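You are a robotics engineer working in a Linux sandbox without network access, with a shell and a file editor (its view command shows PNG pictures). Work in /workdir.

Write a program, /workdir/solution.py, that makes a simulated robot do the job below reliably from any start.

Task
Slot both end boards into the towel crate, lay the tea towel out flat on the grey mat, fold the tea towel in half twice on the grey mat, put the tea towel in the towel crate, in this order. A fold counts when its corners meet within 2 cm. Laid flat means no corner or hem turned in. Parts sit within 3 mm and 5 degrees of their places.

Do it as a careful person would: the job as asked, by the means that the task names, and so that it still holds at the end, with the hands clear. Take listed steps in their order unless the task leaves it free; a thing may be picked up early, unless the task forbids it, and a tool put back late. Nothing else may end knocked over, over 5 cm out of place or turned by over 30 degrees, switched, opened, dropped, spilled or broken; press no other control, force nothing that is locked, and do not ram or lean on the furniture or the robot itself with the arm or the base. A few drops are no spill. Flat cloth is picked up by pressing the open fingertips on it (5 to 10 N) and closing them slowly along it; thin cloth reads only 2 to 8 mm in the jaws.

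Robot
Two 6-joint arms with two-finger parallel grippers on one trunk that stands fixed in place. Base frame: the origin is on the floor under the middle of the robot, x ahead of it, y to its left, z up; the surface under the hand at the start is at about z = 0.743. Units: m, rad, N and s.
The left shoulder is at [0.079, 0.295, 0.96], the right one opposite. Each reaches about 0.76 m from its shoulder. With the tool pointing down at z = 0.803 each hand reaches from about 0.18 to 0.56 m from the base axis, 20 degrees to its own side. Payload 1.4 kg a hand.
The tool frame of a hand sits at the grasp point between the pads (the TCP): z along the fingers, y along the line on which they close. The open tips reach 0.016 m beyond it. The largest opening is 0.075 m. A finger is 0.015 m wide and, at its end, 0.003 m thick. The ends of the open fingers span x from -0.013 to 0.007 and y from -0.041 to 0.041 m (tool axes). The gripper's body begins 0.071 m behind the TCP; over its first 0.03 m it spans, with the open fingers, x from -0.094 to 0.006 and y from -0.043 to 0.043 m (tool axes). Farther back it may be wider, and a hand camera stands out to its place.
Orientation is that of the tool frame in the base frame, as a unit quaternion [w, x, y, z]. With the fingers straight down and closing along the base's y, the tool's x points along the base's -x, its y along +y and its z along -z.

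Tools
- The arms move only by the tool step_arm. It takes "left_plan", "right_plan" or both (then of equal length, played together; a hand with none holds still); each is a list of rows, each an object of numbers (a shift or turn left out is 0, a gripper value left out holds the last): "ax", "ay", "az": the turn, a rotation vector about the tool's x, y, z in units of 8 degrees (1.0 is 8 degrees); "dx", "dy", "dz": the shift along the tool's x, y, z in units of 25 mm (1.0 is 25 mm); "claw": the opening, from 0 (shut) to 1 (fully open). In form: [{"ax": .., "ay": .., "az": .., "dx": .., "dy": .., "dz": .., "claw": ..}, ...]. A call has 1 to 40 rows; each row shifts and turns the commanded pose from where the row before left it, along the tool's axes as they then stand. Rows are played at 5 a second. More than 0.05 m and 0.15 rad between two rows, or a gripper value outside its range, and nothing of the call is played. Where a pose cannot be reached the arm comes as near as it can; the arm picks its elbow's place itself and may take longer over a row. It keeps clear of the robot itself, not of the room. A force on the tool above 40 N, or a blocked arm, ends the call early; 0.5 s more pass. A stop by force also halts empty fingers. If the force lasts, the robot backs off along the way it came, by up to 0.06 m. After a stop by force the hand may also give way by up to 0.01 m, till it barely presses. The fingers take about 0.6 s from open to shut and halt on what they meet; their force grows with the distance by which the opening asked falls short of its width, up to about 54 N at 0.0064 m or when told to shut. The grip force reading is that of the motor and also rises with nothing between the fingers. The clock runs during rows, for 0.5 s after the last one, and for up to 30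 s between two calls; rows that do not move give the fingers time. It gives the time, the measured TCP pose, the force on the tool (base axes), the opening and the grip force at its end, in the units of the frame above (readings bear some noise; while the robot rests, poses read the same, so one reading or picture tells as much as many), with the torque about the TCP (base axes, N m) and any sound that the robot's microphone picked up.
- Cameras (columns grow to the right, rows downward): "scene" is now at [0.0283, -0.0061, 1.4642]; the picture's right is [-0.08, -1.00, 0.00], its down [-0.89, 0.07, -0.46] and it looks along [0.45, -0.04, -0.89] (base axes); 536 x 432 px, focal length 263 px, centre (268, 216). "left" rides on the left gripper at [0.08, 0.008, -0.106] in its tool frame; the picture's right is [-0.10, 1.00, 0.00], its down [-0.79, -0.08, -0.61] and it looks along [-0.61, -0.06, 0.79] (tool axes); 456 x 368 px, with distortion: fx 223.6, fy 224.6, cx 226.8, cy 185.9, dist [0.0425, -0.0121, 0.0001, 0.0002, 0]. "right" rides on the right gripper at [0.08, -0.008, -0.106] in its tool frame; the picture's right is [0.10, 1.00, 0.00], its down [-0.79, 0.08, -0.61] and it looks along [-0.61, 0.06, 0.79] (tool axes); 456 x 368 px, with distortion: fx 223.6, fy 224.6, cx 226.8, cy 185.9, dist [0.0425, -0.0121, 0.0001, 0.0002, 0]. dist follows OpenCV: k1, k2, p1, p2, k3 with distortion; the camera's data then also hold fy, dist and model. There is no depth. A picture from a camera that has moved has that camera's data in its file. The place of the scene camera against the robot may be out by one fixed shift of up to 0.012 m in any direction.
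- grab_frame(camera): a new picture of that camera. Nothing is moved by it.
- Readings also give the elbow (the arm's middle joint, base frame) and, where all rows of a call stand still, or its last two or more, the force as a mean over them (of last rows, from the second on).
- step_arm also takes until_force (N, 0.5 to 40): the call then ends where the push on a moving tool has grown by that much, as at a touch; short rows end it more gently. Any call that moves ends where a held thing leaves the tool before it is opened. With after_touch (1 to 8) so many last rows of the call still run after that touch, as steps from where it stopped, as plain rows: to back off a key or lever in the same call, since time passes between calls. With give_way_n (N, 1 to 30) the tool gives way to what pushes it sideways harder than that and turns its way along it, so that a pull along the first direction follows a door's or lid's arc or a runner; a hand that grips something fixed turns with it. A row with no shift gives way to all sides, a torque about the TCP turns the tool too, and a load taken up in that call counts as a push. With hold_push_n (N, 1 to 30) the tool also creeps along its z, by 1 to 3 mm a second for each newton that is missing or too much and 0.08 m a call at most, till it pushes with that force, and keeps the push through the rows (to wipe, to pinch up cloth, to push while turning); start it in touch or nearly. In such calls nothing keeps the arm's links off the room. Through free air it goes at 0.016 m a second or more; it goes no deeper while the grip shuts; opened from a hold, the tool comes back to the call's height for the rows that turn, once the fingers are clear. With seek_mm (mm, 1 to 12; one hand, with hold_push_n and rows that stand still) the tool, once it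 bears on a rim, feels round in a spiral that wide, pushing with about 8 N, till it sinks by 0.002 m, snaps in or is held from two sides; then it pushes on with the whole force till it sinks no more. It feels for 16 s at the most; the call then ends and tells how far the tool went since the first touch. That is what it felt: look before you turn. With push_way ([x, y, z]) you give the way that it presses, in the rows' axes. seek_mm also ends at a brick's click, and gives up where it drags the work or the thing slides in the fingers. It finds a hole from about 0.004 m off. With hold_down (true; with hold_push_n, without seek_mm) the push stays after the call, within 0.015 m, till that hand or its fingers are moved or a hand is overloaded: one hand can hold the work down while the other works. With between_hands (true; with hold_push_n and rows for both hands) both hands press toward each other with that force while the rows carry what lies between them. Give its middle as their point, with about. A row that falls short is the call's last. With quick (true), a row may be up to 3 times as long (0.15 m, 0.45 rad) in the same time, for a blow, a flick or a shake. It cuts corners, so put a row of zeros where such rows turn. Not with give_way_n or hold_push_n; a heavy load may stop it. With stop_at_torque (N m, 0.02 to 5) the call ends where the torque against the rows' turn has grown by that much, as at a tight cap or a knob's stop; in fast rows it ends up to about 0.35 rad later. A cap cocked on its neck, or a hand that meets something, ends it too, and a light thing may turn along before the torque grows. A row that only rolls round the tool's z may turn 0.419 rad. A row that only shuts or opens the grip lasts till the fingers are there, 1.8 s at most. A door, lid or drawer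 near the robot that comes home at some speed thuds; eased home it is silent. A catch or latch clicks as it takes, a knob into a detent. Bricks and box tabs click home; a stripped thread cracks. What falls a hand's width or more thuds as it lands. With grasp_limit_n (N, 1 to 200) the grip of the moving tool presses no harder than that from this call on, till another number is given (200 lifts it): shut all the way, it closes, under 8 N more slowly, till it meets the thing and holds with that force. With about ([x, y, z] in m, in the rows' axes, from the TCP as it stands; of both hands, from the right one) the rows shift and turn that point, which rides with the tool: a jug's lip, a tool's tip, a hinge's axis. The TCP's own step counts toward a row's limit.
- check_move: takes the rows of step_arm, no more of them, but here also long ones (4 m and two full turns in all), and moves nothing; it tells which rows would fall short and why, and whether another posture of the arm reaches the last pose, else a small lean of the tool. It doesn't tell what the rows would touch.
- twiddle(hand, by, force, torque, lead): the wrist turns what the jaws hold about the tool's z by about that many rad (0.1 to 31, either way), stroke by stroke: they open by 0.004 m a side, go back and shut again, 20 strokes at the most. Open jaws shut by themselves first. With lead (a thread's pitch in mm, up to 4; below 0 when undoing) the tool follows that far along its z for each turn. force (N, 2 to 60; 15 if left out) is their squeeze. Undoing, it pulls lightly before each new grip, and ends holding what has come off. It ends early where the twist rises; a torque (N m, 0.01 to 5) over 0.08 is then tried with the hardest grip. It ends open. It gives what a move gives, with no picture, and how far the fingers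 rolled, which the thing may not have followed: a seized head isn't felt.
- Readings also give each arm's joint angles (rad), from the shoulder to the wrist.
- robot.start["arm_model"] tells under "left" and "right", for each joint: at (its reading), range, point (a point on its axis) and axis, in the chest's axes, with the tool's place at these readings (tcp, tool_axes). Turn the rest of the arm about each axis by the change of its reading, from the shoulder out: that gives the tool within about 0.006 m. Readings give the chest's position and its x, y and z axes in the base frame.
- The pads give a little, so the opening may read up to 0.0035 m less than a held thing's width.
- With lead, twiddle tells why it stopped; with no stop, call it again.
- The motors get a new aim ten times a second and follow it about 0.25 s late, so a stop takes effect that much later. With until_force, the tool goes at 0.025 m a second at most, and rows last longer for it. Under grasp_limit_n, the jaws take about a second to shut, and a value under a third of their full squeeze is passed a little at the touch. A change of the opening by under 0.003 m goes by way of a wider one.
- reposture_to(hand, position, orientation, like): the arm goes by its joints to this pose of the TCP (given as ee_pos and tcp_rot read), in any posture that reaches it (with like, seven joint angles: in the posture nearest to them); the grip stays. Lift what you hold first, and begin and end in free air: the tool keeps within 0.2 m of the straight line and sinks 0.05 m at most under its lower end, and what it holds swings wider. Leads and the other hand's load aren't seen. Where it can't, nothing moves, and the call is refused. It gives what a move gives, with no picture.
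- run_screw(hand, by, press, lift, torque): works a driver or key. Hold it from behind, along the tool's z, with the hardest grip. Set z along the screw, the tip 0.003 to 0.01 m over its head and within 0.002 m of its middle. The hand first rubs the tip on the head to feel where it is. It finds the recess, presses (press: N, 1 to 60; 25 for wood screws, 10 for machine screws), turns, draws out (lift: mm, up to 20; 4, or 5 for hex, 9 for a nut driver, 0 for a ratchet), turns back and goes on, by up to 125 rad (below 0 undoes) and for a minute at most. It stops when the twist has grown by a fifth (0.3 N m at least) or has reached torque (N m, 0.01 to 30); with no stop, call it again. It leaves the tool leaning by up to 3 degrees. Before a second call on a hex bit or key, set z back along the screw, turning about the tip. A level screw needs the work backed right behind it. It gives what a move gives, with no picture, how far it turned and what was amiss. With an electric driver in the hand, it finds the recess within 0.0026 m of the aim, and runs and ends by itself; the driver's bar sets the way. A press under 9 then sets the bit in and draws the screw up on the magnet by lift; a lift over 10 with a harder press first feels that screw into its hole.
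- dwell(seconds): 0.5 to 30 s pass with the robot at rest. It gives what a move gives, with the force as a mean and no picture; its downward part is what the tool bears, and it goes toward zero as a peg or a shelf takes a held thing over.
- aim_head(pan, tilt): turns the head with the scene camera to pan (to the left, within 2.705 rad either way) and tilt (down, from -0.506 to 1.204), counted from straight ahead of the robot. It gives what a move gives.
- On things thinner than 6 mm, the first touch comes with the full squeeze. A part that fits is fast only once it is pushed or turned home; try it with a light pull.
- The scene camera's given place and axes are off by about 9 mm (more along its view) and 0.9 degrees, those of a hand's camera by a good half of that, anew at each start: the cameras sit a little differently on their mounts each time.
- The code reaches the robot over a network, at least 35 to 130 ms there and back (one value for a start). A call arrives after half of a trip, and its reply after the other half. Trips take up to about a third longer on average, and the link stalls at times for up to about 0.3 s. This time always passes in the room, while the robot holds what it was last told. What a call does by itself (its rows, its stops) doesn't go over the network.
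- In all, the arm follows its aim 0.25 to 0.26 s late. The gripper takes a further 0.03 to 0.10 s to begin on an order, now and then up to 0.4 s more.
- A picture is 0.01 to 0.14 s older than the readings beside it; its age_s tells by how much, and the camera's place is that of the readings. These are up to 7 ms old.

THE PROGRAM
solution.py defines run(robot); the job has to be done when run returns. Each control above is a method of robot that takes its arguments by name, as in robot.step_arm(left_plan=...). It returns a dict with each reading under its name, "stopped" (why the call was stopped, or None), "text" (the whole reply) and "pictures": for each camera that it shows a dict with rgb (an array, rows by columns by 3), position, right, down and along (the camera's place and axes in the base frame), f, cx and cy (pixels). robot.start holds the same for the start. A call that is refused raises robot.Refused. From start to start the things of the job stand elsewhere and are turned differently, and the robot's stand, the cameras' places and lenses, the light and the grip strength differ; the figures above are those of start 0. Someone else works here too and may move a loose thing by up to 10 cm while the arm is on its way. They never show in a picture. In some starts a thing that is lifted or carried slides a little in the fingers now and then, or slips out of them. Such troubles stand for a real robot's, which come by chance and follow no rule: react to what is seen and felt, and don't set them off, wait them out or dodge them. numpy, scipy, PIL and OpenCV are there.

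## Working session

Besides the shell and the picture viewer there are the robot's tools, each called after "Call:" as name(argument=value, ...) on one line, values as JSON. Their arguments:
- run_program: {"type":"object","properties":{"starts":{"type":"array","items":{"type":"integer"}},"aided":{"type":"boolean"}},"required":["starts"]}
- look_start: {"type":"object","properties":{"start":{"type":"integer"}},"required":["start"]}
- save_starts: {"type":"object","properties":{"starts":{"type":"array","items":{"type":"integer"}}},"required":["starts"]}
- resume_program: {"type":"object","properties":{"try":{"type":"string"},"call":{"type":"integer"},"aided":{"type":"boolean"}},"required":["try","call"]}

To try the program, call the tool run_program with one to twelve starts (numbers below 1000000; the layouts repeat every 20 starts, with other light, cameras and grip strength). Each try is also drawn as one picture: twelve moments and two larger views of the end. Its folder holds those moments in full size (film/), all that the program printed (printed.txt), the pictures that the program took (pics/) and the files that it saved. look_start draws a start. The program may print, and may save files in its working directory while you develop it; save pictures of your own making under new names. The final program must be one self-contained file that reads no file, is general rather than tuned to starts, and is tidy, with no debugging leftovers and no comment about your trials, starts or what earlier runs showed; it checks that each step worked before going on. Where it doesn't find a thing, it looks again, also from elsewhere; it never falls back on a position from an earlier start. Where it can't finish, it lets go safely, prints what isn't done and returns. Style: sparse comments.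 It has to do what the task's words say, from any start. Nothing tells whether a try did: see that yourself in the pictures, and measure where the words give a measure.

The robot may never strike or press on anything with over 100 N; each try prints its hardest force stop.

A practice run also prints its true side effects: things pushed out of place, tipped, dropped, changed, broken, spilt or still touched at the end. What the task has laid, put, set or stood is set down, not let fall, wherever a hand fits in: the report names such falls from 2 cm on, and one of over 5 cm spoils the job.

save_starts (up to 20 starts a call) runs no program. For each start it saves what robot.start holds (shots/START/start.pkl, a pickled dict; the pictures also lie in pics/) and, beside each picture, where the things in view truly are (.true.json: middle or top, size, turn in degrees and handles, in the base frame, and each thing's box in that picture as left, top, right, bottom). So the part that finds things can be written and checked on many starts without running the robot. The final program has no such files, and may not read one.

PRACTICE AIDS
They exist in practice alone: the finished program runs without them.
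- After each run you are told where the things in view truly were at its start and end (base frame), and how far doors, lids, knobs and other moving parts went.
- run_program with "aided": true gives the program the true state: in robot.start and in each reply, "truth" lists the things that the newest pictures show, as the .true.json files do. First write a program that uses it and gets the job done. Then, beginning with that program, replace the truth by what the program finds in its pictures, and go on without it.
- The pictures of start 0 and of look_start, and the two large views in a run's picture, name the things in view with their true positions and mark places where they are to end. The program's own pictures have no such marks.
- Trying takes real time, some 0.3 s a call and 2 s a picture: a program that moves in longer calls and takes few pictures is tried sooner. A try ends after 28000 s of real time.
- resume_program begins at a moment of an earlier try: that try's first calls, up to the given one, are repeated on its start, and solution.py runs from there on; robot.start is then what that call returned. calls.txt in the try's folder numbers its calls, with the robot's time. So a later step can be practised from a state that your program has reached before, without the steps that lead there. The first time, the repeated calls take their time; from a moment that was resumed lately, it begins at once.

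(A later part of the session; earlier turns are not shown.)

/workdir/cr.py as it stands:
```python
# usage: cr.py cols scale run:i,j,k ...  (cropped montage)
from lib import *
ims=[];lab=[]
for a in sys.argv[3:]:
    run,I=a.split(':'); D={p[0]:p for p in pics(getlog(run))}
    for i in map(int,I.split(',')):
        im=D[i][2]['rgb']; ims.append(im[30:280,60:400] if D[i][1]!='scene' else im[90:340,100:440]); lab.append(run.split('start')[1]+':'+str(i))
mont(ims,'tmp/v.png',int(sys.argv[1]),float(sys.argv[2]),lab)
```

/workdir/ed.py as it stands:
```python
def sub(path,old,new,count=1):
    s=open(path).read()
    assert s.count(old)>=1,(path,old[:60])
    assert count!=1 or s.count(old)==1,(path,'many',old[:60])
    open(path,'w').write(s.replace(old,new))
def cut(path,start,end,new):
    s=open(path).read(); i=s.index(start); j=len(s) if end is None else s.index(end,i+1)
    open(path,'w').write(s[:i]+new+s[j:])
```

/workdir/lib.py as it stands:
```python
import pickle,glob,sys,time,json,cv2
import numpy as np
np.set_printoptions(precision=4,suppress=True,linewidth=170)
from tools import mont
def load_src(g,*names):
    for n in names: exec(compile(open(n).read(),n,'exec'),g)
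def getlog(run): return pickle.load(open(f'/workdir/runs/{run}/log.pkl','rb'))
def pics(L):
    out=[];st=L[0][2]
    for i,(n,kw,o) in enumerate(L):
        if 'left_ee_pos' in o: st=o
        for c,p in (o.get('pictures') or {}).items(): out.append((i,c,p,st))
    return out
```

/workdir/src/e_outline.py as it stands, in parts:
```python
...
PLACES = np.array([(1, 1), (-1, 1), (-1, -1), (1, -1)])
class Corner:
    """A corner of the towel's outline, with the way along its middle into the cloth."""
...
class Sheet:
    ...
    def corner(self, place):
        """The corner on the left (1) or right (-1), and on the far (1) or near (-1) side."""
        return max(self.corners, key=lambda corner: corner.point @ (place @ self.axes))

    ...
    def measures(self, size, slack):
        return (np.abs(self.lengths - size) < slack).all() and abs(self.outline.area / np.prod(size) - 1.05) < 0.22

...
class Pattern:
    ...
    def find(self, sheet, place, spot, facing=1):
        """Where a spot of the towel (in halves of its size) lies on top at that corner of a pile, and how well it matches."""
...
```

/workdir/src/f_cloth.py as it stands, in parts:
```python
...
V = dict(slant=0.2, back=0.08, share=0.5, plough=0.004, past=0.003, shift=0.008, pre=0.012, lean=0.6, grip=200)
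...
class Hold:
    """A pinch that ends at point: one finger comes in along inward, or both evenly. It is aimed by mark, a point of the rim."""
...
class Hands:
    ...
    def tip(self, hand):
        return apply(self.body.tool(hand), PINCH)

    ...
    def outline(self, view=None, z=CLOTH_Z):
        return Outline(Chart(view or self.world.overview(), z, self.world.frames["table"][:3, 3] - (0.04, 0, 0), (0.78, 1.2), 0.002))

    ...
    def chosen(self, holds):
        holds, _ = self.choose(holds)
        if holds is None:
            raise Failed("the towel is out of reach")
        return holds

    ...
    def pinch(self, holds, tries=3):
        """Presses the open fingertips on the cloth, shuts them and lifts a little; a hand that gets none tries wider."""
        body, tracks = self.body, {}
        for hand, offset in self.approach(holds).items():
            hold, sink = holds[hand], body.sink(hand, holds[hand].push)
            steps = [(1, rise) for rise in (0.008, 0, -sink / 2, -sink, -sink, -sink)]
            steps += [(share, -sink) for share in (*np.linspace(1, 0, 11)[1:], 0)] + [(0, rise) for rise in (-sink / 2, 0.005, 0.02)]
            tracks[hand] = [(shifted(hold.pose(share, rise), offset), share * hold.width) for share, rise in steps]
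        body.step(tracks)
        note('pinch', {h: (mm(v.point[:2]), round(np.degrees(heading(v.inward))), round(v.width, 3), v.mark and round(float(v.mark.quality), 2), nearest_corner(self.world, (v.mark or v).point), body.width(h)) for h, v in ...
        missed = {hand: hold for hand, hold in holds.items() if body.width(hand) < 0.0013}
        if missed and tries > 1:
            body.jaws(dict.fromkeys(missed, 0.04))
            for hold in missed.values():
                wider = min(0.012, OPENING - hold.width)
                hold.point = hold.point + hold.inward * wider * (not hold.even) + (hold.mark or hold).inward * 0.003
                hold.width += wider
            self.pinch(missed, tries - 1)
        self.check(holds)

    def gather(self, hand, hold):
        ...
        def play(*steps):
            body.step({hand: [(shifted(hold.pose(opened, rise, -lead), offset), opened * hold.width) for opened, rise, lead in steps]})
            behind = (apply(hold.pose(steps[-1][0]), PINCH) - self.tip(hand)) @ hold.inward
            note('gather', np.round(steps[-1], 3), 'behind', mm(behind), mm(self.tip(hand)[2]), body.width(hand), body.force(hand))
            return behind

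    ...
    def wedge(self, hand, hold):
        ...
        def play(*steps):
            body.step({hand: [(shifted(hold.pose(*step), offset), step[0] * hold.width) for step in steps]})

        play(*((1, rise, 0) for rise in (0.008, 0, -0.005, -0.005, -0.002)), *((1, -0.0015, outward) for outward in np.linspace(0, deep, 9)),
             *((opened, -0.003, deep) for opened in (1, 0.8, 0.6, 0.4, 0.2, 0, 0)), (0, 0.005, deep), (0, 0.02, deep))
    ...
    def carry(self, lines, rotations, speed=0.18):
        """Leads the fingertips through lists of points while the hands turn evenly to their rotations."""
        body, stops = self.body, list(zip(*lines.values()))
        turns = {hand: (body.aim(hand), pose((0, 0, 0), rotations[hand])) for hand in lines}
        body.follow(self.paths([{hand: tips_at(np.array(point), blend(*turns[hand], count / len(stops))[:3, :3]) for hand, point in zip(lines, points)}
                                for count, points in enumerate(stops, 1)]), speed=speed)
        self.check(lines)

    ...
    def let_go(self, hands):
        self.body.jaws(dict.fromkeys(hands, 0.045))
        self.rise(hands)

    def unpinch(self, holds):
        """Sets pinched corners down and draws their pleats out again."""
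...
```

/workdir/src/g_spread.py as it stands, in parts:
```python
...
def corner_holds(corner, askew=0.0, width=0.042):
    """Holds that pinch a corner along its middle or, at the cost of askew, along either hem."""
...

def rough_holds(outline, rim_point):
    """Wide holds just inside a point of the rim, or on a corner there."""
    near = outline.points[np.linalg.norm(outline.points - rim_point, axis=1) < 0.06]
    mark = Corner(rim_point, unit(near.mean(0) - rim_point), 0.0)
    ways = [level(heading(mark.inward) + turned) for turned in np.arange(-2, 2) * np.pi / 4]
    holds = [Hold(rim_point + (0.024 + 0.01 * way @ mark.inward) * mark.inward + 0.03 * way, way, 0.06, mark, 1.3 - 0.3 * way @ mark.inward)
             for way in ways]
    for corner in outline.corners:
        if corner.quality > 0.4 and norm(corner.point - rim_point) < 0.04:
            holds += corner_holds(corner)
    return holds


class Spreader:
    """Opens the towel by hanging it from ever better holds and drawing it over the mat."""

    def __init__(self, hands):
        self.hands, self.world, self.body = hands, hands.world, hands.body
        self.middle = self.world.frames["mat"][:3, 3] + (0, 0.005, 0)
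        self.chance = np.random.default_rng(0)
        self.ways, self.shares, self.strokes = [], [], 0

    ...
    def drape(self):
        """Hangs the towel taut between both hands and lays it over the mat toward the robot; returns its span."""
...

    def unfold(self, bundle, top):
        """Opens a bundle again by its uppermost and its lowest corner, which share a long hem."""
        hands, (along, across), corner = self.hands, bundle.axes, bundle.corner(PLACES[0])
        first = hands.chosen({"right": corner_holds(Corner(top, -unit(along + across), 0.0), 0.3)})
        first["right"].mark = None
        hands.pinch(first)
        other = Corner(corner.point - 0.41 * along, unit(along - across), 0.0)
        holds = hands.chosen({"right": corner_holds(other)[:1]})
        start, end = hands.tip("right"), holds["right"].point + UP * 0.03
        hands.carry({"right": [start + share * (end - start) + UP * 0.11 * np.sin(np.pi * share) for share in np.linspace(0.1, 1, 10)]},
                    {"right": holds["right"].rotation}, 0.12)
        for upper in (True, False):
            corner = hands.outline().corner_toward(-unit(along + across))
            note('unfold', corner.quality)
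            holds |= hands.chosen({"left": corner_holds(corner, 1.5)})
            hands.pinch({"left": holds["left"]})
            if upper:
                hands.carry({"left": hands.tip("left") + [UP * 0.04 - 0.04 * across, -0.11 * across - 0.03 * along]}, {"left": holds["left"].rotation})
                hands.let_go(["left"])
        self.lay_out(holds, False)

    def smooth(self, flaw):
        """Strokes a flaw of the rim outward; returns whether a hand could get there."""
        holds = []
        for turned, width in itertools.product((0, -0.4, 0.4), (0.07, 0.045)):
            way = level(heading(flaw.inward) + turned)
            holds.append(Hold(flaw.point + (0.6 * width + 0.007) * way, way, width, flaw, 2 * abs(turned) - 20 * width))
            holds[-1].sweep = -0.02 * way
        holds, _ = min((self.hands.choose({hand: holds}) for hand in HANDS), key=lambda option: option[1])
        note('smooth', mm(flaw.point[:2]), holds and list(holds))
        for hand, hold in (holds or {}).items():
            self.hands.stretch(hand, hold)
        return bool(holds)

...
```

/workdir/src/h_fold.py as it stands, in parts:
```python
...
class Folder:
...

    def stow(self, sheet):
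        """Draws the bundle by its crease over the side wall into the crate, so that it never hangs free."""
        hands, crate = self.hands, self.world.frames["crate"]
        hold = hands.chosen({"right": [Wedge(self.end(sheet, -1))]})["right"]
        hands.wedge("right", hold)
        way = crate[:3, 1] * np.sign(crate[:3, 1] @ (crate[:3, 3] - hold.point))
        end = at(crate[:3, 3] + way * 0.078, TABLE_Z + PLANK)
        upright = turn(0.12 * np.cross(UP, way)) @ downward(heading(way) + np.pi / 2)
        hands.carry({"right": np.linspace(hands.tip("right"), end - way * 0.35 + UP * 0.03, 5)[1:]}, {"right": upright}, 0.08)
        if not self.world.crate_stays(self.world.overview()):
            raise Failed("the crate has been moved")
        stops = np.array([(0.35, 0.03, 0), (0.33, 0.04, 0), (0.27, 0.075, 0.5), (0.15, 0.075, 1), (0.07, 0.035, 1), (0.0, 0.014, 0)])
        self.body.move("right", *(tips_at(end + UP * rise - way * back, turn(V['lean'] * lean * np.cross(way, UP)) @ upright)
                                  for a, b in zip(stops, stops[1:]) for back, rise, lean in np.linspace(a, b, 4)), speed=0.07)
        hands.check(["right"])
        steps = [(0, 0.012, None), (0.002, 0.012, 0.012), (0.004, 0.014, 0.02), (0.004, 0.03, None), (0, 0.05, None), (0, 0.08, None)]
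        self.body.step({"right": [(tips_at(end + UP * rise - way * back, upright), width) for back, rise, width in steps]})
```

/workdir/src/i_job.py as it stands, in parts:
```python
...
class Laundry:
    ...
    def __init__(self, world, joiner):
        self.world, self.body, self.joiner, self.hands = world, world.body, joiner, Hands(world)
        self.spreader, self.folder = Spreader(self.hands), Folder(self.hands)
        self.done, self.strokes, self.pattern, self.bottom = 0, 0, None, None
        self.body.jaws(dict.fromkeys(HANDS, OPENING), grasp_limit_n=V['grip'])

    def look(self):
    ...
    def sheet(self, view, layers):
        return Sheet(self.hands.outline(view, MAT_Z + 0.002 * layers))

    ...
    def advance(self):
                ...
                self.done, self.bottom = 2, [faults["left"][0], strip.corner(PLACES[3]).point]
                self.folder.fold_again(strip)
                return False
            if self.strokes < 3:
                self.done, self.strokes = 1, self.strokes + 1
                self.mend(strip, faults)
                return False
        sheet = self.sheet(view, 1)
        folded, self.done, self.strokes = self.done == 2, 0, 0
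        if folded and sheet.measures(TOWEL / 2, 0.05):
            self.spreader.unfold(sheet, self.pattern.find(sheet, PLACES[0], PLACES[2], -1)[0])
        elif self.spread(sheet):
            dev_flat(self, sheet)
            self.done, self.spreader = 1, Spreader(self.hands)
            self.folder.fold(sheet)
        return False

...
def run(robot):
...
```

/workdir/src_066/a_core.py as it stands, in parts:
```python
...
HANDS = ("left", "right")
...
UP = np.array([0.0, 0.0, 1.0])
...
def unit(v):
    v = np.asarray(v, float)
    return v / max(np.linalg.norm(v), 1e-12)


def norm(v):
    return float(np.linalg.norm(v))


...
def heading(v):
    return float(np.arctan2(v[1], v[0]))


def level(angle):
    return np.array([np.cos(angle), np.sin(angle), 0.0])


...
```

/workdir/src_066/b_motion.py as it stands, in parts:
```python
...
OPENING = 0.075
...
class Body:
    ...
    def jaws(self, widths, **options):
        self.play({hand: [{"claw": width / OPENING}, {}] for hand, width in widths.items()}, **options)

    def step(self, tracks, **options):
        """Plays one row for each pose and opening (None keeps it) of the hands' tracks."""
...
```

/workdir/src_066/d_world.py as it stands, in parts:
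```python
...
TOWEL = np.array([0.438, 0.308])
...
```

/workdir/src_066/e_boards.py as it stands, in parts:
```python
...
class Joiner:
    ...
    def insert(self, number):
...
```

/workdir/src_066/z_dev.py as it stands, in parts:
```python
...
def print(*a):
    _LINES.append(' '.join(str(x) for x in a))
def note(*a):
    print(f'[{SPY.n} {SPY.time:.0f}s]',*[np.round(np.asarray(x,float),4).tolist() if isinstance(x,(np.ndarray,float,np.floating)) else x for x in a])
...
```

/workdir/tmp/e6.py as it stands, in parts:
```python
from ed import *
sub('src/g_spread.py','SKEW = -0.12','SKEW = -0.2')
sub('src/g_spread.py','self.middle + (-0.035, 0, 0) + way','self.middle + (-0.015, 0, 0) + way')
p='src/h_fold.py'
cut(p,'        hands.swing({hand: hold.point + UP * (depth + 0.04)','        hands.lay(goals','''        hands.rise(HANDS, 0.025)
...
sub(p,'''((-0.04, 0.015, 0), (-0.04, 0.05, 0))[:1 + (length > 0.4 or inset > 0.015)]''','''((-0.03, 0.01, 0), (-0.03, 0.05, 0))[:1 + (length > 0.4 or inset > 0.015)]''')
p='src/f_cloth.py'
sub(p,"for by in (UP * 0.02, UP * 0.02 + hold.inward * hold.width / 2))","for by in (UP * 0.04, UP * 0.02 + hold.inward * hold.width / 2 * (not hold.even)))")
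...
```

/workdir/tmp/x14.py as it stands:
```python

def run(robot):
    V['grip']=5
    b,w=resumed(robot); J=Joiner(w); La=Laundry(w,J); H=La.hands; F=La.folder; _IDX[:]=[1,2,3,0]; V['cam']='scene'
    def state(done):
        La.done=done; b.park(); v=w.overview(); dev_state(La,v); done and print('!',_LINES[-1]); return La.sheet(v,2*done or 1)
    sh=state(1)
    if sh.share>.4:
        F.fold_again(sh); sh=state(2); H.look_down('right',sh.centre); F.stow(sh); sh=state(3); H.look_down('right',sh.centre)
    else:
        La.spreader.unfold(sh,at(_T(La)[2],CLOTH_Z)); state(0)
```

```bash
cd /workdir && cut -c1-200 runs/07[23]_start1/out.txt | grep -v "^[ !]" | head -40; cat > allp2.sh <<'EOF'
#!/bin/bash
# allp2.sh cols scale from run...
c=$1; s=$2; f=$3; shift 3; A=""
for r in "$@"; do A="$A $r:$(python3 -c "
import pickle
L=pickle.load(open('runs/$r/log.pkl','rb'))
print(','.join(str(i) for i,(n,k,o) in enumerate(L) if n=='grab_frame' and $f<=i))")"; done
./py cr.py $c $s $A
EOF
chmod +x allp2.sh; ./allp2.sh 5 0.9 4 072_start1 073_start1
```

```text
[3 530s] STATE 1 0.52 [441, 433, 164, 159] lt,rt,rb-lb [[-1, 3], [-435, 8], [-434, 4]] gaps [3, 4, 435]
[7 536s] gather [1.0, -0.01, -0.015] behind 13 744 0.0701 [-0.5, 0.1, 4.9]
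[8 537s] gather [1.0, -0.01, -0.006] behind 10 744 0.07 [1.1, -2.6, 6.2]
[9 538s] gather [1.0, -0.01, 0.002] behind 8 744 0.0699 [2.1, -2.7, 6.2]
[10 539s] gather [1.0, -0.01, 0.007] behind 2 744 0.0699 [-3.7, -3.7, 5.9]
[11 540s] gather [1.0, -0.01, 0.011] behind -2 745 0.0699 [2.0, -3.0, 5.2]
[12 541s] gather [0.765, -0.01, 0.011] behind 0 744 0.0525 [-8.6, -2.0, 4.1]
[13 542s] gather [0.532, -0.01, 0.011] behind 5 744 0.0375 [1.0, -4.0, 1.8]
[14 543s] gather [0.3, -0.01, 0.015] behind 5 745 0.022 [7.5, -3.7, 4.8]
[15 545s] gather [0.0, 0.02, 0.008] behind -3 756 0.0109 [-0.1, -1.5, -1.8]
[17 546s] scooped 421 0
[22 568s] STATE 2 0.29 [216, 253, 178, 161] lt,rt,rb-lb [[1, 2], [0, 0], [-183, -59]] gaps [2, 192, 193]
[28 583s] wedged 0.0122 42
[30 586s] crate 112 0.7467 0.0013
[34 597s] STATE 3 0.24 [163, 214, 157, 174] lt,rt,rb-lb [[-3, 1], [-3, 8], [-157, -36]] gaps [3, 160, 161]
[3 562s] STATE 1 0.27 [211, 221, 164, 166] lt,rt,rb-lb [[-1, 3], [3, 10], [-12, 6]] gaps [3, 16, 16]
[6 574s] pinch {'right': ([495, 112], -80, 0.042, None, 'c3:16', 0.004)}
[8 578s] unfold 0.6871
[12 589s] pinch {'left': ([459, 124], -136, 0.042, 0.69, 'c0:10', 0.0029)}
[16 593s] unfold 0.0
[20 600s] pinch {'left': ([371, 126], -125, 0.042, 0.0, 'c0:76', 0.0031)}
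[26 605s] taut 0.0172 0.3679
```

View /workdir/tmp/v.png

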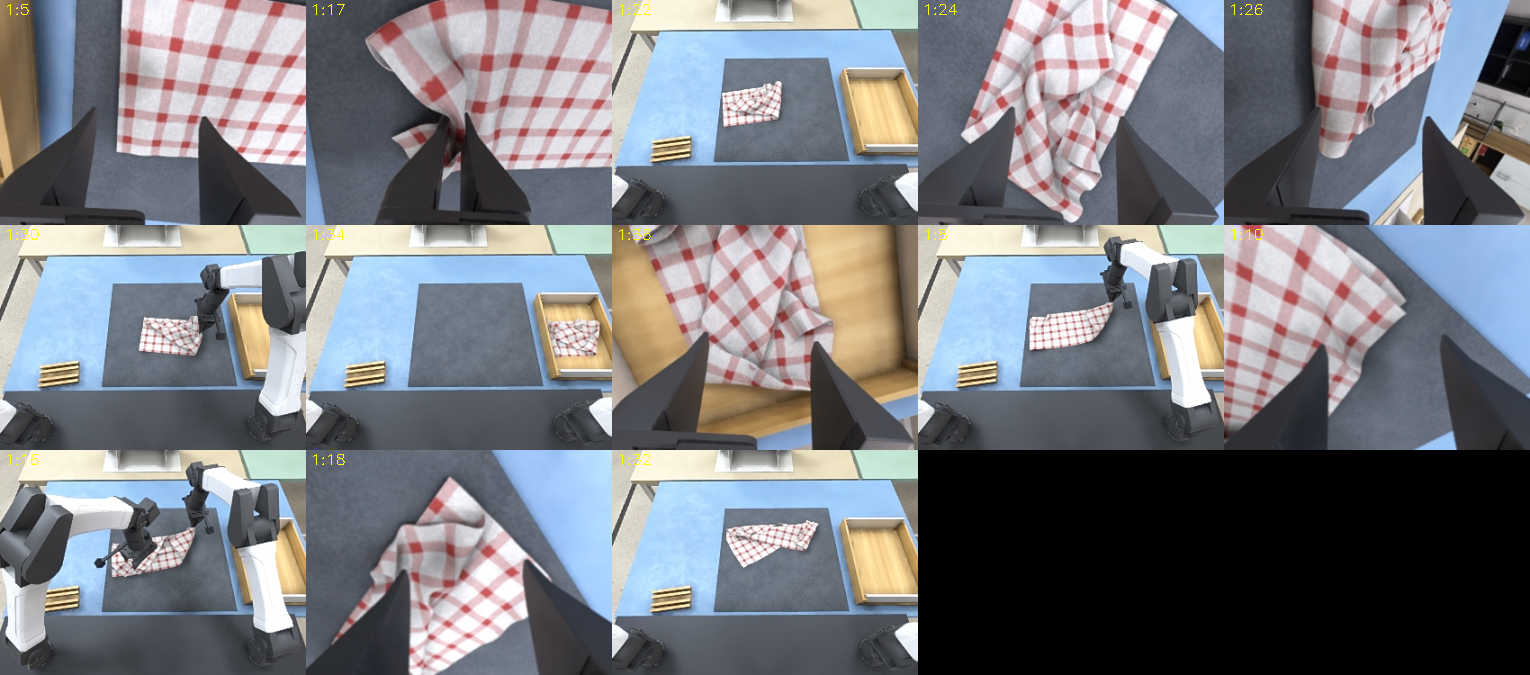

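```bash
cd /workdir && cat > tmp/e.py <<'EOF'
from ed import *
G='src/g_spread.py'; I='src/i_job.py'; F='src/f_cloth.py'; Hf='src/h_fold.py'
sub(I,'''        self.body.jaws(dict.fromkeys(HANDS, OPENING), grasp_limit_n=V['grip'])
''','')
sub(F,"        body.step(tracks)\n        note('pinch'","        body.step(tracks, grasp_limit_n=V['grip'])\n        note('pinch'")
sub(F,"opened * hold.width) for opened, rise, lead in steps]})","opened * hold.width) for opened, rise, lead in steps]}, grasp_limit_n=200)")
sub(F,"""step[0] * hold.width) for step in steps]})

        play(*((1, rise, 0)""","""step[0] * hold.width) for step in steps]}, grasp_limit_n=200)

        play(*((1, rise, 0)""")
cut(G,'    def unfold(self','    def smooth(self','''    def open_strip(self, strip):
        """Undoes the first fold; holds well inside the corners take the upper layer alone."""
        hands = self.hands
        hands.pinch(hands.chosen({hand: inner_holds(strip.outline, strip.corner(place).point) for hand, place in zip(HANDS, PLACES)}))
        self.ways.append(True)
        self.drape()
        hands.let_go(HANDS)

''')
cut(G,'def rough_holds','class Spreader','''def inner_holds(outline, rim_point):
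    """Wide holds just inside a point of the rim."""
    near = outline.points[np.linalg.norm(outline.points - rim_point, axis=1) < 0.06]
    mark = Corner(rim_point, unit(near.mean(0) - rim_point), 0.0)
    ways = [level(heading(mark.inward) + turned) for turned in np.arange(-2, 2) * np.pi / 4]
    return [Hold(rim_point + (0.024 + 0.01 * way @ mark.inward) * mark.inward + 0.03 * way, way, 0.06, mark, 1.3 - 0.3 * way @ mark.inward)
            for way in ways]


def rough_holds(outline, rim_point):
    corners = [corner for corner in outline.corners if corner.quality > 0.4 and norm(corner.point - rim_point) < 0.04]
    return sum(map(corner_holds, corners), inner_holds(outline, rim_point))


''')
sub(Hf,'    def stow(self','''    def turn_back(self, bundle, top):
        """Undoes the second fold by the two upper corners."""
        hands, (along, across) = self.hands, bundle.axes
        hold = hands.chosen({"right": corner_holds(Corner(top, -unit(along + across), 0.0), 1.0)})["right"]
        hold.mark = None
        hands.pinch({"right": hold})
        goals = hands.chosen({"right": corner_holds(Corner(bundle.corner(PLACES[0]).point - 0.415 * along, unit(along - across), 0.0), 1.0)})
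        start, end = hands.tip("right"), goals["right"].point + UP * 0.02
        line = [start + share * (end - start) + UP * 0.13 * np.sin(np.pi * share) for share in np.linspace(0.1, 1, 10)]
        hands.carry({"right": line}, {"right": goals["right"].rotation}, 0.12)
        hands.unpinch(goals)

    def stow(self''')
sub(I,'''        folded, self.done, self.strokes = self.done == 2, 0, 0
        if folded and sheet.measures(TOWEL / 2, 0.05):
            self.spreader.unfold(sheet, self.pattern.find(sheet, PLACES[0], PLACES[2], -1)[0])
''','''        done, self.done, self.strokes = self.done, 0, 0
        if done == 2 and sheet.measures(TOWEL / 2, 0.05):
            self.done = 1
            self.folder.turn_back(sheet, self.pattern.find(sheet, PLACES[0], PLACES[2], -1)[0])
        elif done and sheet.measures(TOWEL * (1, 0.5), 0.06):
            self.spreader.open_strip(sheet)
''')
EOF
python3 -c "import sys;sys.path.insert(0,'.');exec(open('tmp/e.py').read())"
sed -i "s/    V\['grip'\]=5/    V['grip']=6/; s/La.spreader.unfold(sh,at(_T(La)\[2\],CLOTH_Z)); state(0)/F.turn_back(sh,at(_T(La)[2],CLOTH_Z)); sh=state(1); H.look_down('right',sh.centre-.15*sh.axes[0])/" tmp/x14.py
./mkres tmp/x14.py 067_start1:18 067_start1:33
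```

```text
(no output)
```

Call:
resume_program(try="067_start1", call=275, aided=true)

```text
start 1: the program ran to its end; ended at 603 s after 36 calls; force stops 0; side effects: none; picture: runs/074_start1/film.png
truly, at the start (base frame, m): end board middle [0.223, 0.329, 0.778], turned -82.0 degrees; end board middle [0.273, 0.336, 0.778], turned -82.0 degrees; tea towel middle [0.498, 0.309, 0.759], its own corners [[0.451, 0.386, 0.741], [0.403, 0.274, 0.741], [0.595, 0.3, 0.741], [0.554, 0.376, 0.741]], 24% lying open; grey mat top [0.445, -0.07, 0.743], turned -90.0 degrees; towel crate top [0.405, -0.465, 0.748], turned -90.0 degrees; board rest middle [0.248, 0.332, 0.75], turned -82.0 degrees
truly, at the end (base frame, m): end board middle [0.234, -0.469, 0.781], turned 90.0 degrees; end board middle [0.564, -0.473, 0.781], turned -90.0 degrees; tea towel middle [0.4, -0.465, 0.752], its own corners [[0.476, -0.357, 0.759], [0.479, -0.359, 0.76], [0.481, -0.373, 0.753], [0.477, -0.377, 0.761]], 26% lying open; grey mat top [0.445, -0.07, 0.743], turned -90.0 degrees; towel crate top [0.4, -0.47, 0.748], turned -91.0 degrees; towel crate middle [0.4, -0.47, 0.77], turned -91.0 degrees; board rest middle [0.247, 0.332, 0.75], turned -82.0 degrees
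! [2 528s] STATE 1 0.52 [441, 433, 165, 158] lt,rt,rb-lb [[-1, 3], [-435, 8], [-434, 4]] gaps [3, 4, 435]
! [22 568s] STATE 2 0.28 [216, 221, 174, 152] lt,rt,rb-lb [[5, 6], [15, 13], [19, 11]] gaps [8, 4, 22]
! [34 601s] STATE 3 0.25 [200, 210, 167, 162] lt,rt,rb-lb [[-2, 3], [-16, 5], [-20, 2]] gaps [4, 6, 20]
wall 188 cpu 2
```

Call:
resume_program(try="067_start1", call=290, aided=true)

```text
start 1: the program ran to its end; ended at 590 s after 12 calls; force stops 0; side effects: none; picture: runs/075_start1/film.png
truly, at the start (base frame, m): end board middle [0.223, 0.329, 0.778], turned -82.0 degrees; end board middle [0.273, 0.336, 0.778], turned -82.0 degrees; tea towel middle [0.498, 0.309, 0.759], its own corners [[0.451, 0.386, 0.741], [0.403, 0.274, 0.741], [0.595, 0.3, 0.741], [0.554, 0.376, 0.741]], 24% lying open; grey mat top [0.445, -0.07, 0.743], turned -90.0 degrees; towel crate top [0.405, -0.465, 0.748], turned -90.0 degrees; board rest middle [0.248, 0.332, 0.75], turned -82.0 degrees
truly, at the end (base frame, m): end board middle [0.234, -0.469, 0.781], turned 90.0 degrees; end board middle [0.564, -0.473, 0.781], turned -90.0 degrees; tea towel middle [0.455, -0.065, 0.747], its own corners [[0.491, 0.15, 0.753], [0.504, 0.143, 0.746], [0.534, -0.18, 0.753], [0.538, -0.193, 0.753]], 44% lying open; grey mat top [0.445, -0.07, 0.743], turned -90.0 degrees; towel crate top [0.4, -0.47, 0.748], turned -91.0 degrees; towel crate middle [0.4, -0.47, 0.77], turned -91.0 degrees; board rest middle [0.247, 0.332, 0.75], turned -82.0 degrees
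! [2 561s] STATE 1 0.27 [208, 221, 164, 167] lt,rt,rb-lb [[-2, 3], [3, 10], [-12, 6]] gaps [3, 16, 16]
! [10 587s] STATE 1 0.44 [359, 393, 151, 149] lt,rt,rb-lb [[-9, 12], [-333, 3], [-346, 5]] gaps [15, 14, 346]
wall 54 cpu 1
```

```bash
cd /workdir && cut -c1-200 runs/07[45]_start1/out.txt | grep -v "^[ !]" | grep -v STATE | head -40; ./allp2.sh 5 0.9 4 074_start1 075_start1
```

```text
[6 535s] gather [1.0, -0.01, -0.015] behind 13 744 0.0698 [0.4, -0.2, 4.5]
[7 535s] gather [1.0, -0.01, -0.006] behind 10 744 0.0697 [0.4, -1.5, 5.1]
[8 536s] gather [1.0, -0.01, 0.001] behind 8 744 0.0695 [1.3, -2.8, 5.9]
[9 537s] gather [1.0, -0.01, 0.007] behind 7 745 0.0695 [0.5, -3.6, 6.7]
[10 538s] gather [1.0, -0.01, 0.011] behind 0 745 0.0695 [2.0, -2.6, 4.8]
[11 538s] gather [1.0, -0.01, 0.015] behind -4 745 0.0695 [0.8, -2.6, 5.6]
[12 540s] gather [0.765, -0.01, 0.015] behind -7 744 0.0546 [-8.2, 2.9, 2.4]
[13 541s] gather [0.532, -0.01, 0.011] behind 0 744 0.0355 [-2.8, -0.9, 4.6]
[14 543s] gather [0.3, -0.01, 0.01] behind 0 745 0.0215 [0.5, -2.5, 4.2]
[15 545s] gather [0.0, 0.02, 0.008] behind -5 757 0.0028 [1.8, 0.6, -1.6]
[17 546s] scooped 421 0
[28 587s] wedged 0.0036 44
[30 590s] crate 115 0.7667 0.0006
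[5 573s] pinch {'right': ([495, 112], -80, 0.042, None, 'c3:20', 0.0062)}
```

View /workdir/tmp/v.png

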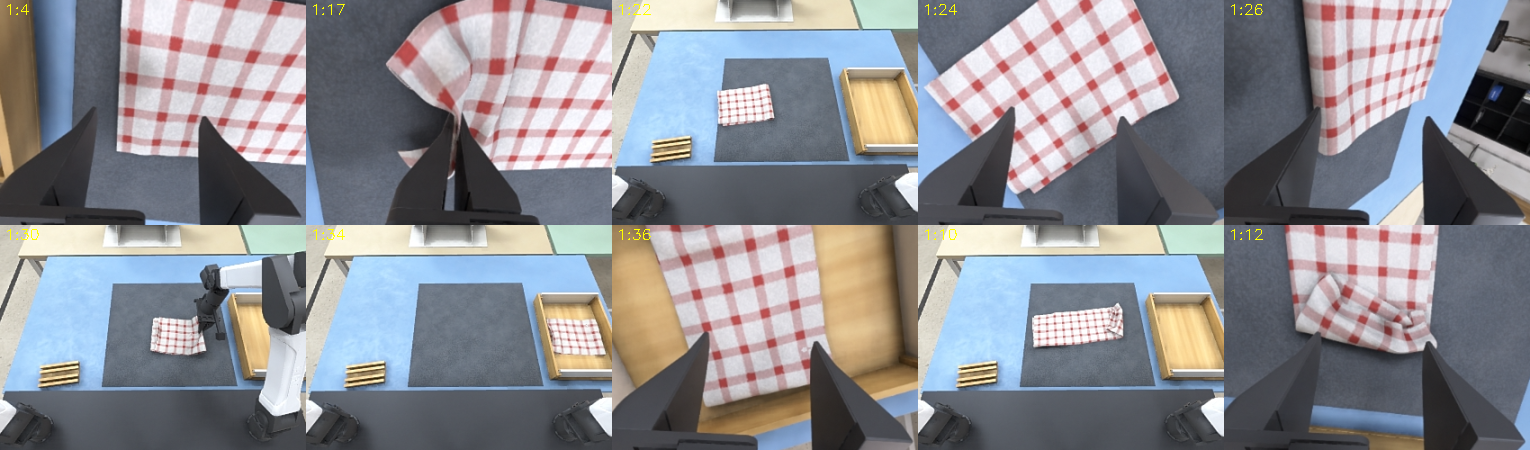

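```bash
cd /workdir; ls; ls src tmp | head -150; wc src/*
```

```text
allp.sh
allp2.sh
build.py
calls.py
cr.py
ed.py
fake.py
fp.py
last.sh
lib.py
mk
mkall
mkres
pics
py
replay.py
runs
sh.py
shots
solution.py
src
src_040
src_043
src_051
src_066
start0
tc.py
tc.sh
tipcr.py
tmp
tools.py
viz.py
src:
a_core.py
b_motion.py
c_edges.py
d_world.py
e_boards.py
e_outline.py
f_cloth.py
g_spread.py
h_fold.py
i_job.py
z_dev.py

tmp:
_res.py
cl.py
cl.sh
cm.pkl
cm.py
cm2.py
cm3.py
cm4.py
col.py
data.pkl
e.py
e1.py
e2.py
e3.py
e4.py
e5.py
e6.py
e7.py
e8.py
e_common.py
f.sh
fit1.py
fit2.py
fit3.py
fit4.py
fit5.py
fit6.py
folds.py
h_fold_B.py
h_fold_classic.py
insp.py
looks.py
looks2.py
looks3.py
m0.png
m1.png
mkset.py
nb.py
o1.txt
o2.txt
ov.py
p.py
reach.py
set43.pkl
sum.py
t1.py
t10.py
t11.py
t12.py
t13.py
t14.py
t15.py
t16.py
t17.py
t18.py
t19.py
t2.py
t20.py
t3.py
t30.py
t31.py
t32.py
t33.py
t34.py
t35.py
t4.py
t40.py
t41.py
t42.py
t4b.py
t5.py
t50.py
t51.py
t52.py
t53.py
t54.py
t55.py
t56.py
t57.py
t5f.py
t6.py
t60.py
t61.py
t62.py
t63.py
t64.py
t65.py
t66.py
t67.py
t68.py
t7.py
t70.py
t71.py
t72.py
t73.py
t74.py
t75.py
t76.py
t8.py
t9.py
tails.py
tr.py
v.png
x1.py
x10.py
x10b.py
x11.py
x12.py
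x13.py
x14.py
x15.py
x2.py
x3.py
x4.py
x5.py
x6.py
x7.py
x8.py
x9.py
x_common.py
   264   1310  11311 src/a_core.py
   200   1170  10120 src/b_motion.py
   165   1000   8151 src/c_edges.py
   320   1785  15826 src/d_world.py
   342   2275  19157 src/e_boards.py
   167   1196  10119 src/e_outline.py
   407   2757  23133 src/f_cloth.py
   203   1322  11265 src/g_spread.py
    75    568   4742 src/h_fold.py
   156    832   7494 src/i_job.py
    81    291   4344 src/z_dev.py
  2380  14506 125662 total
```

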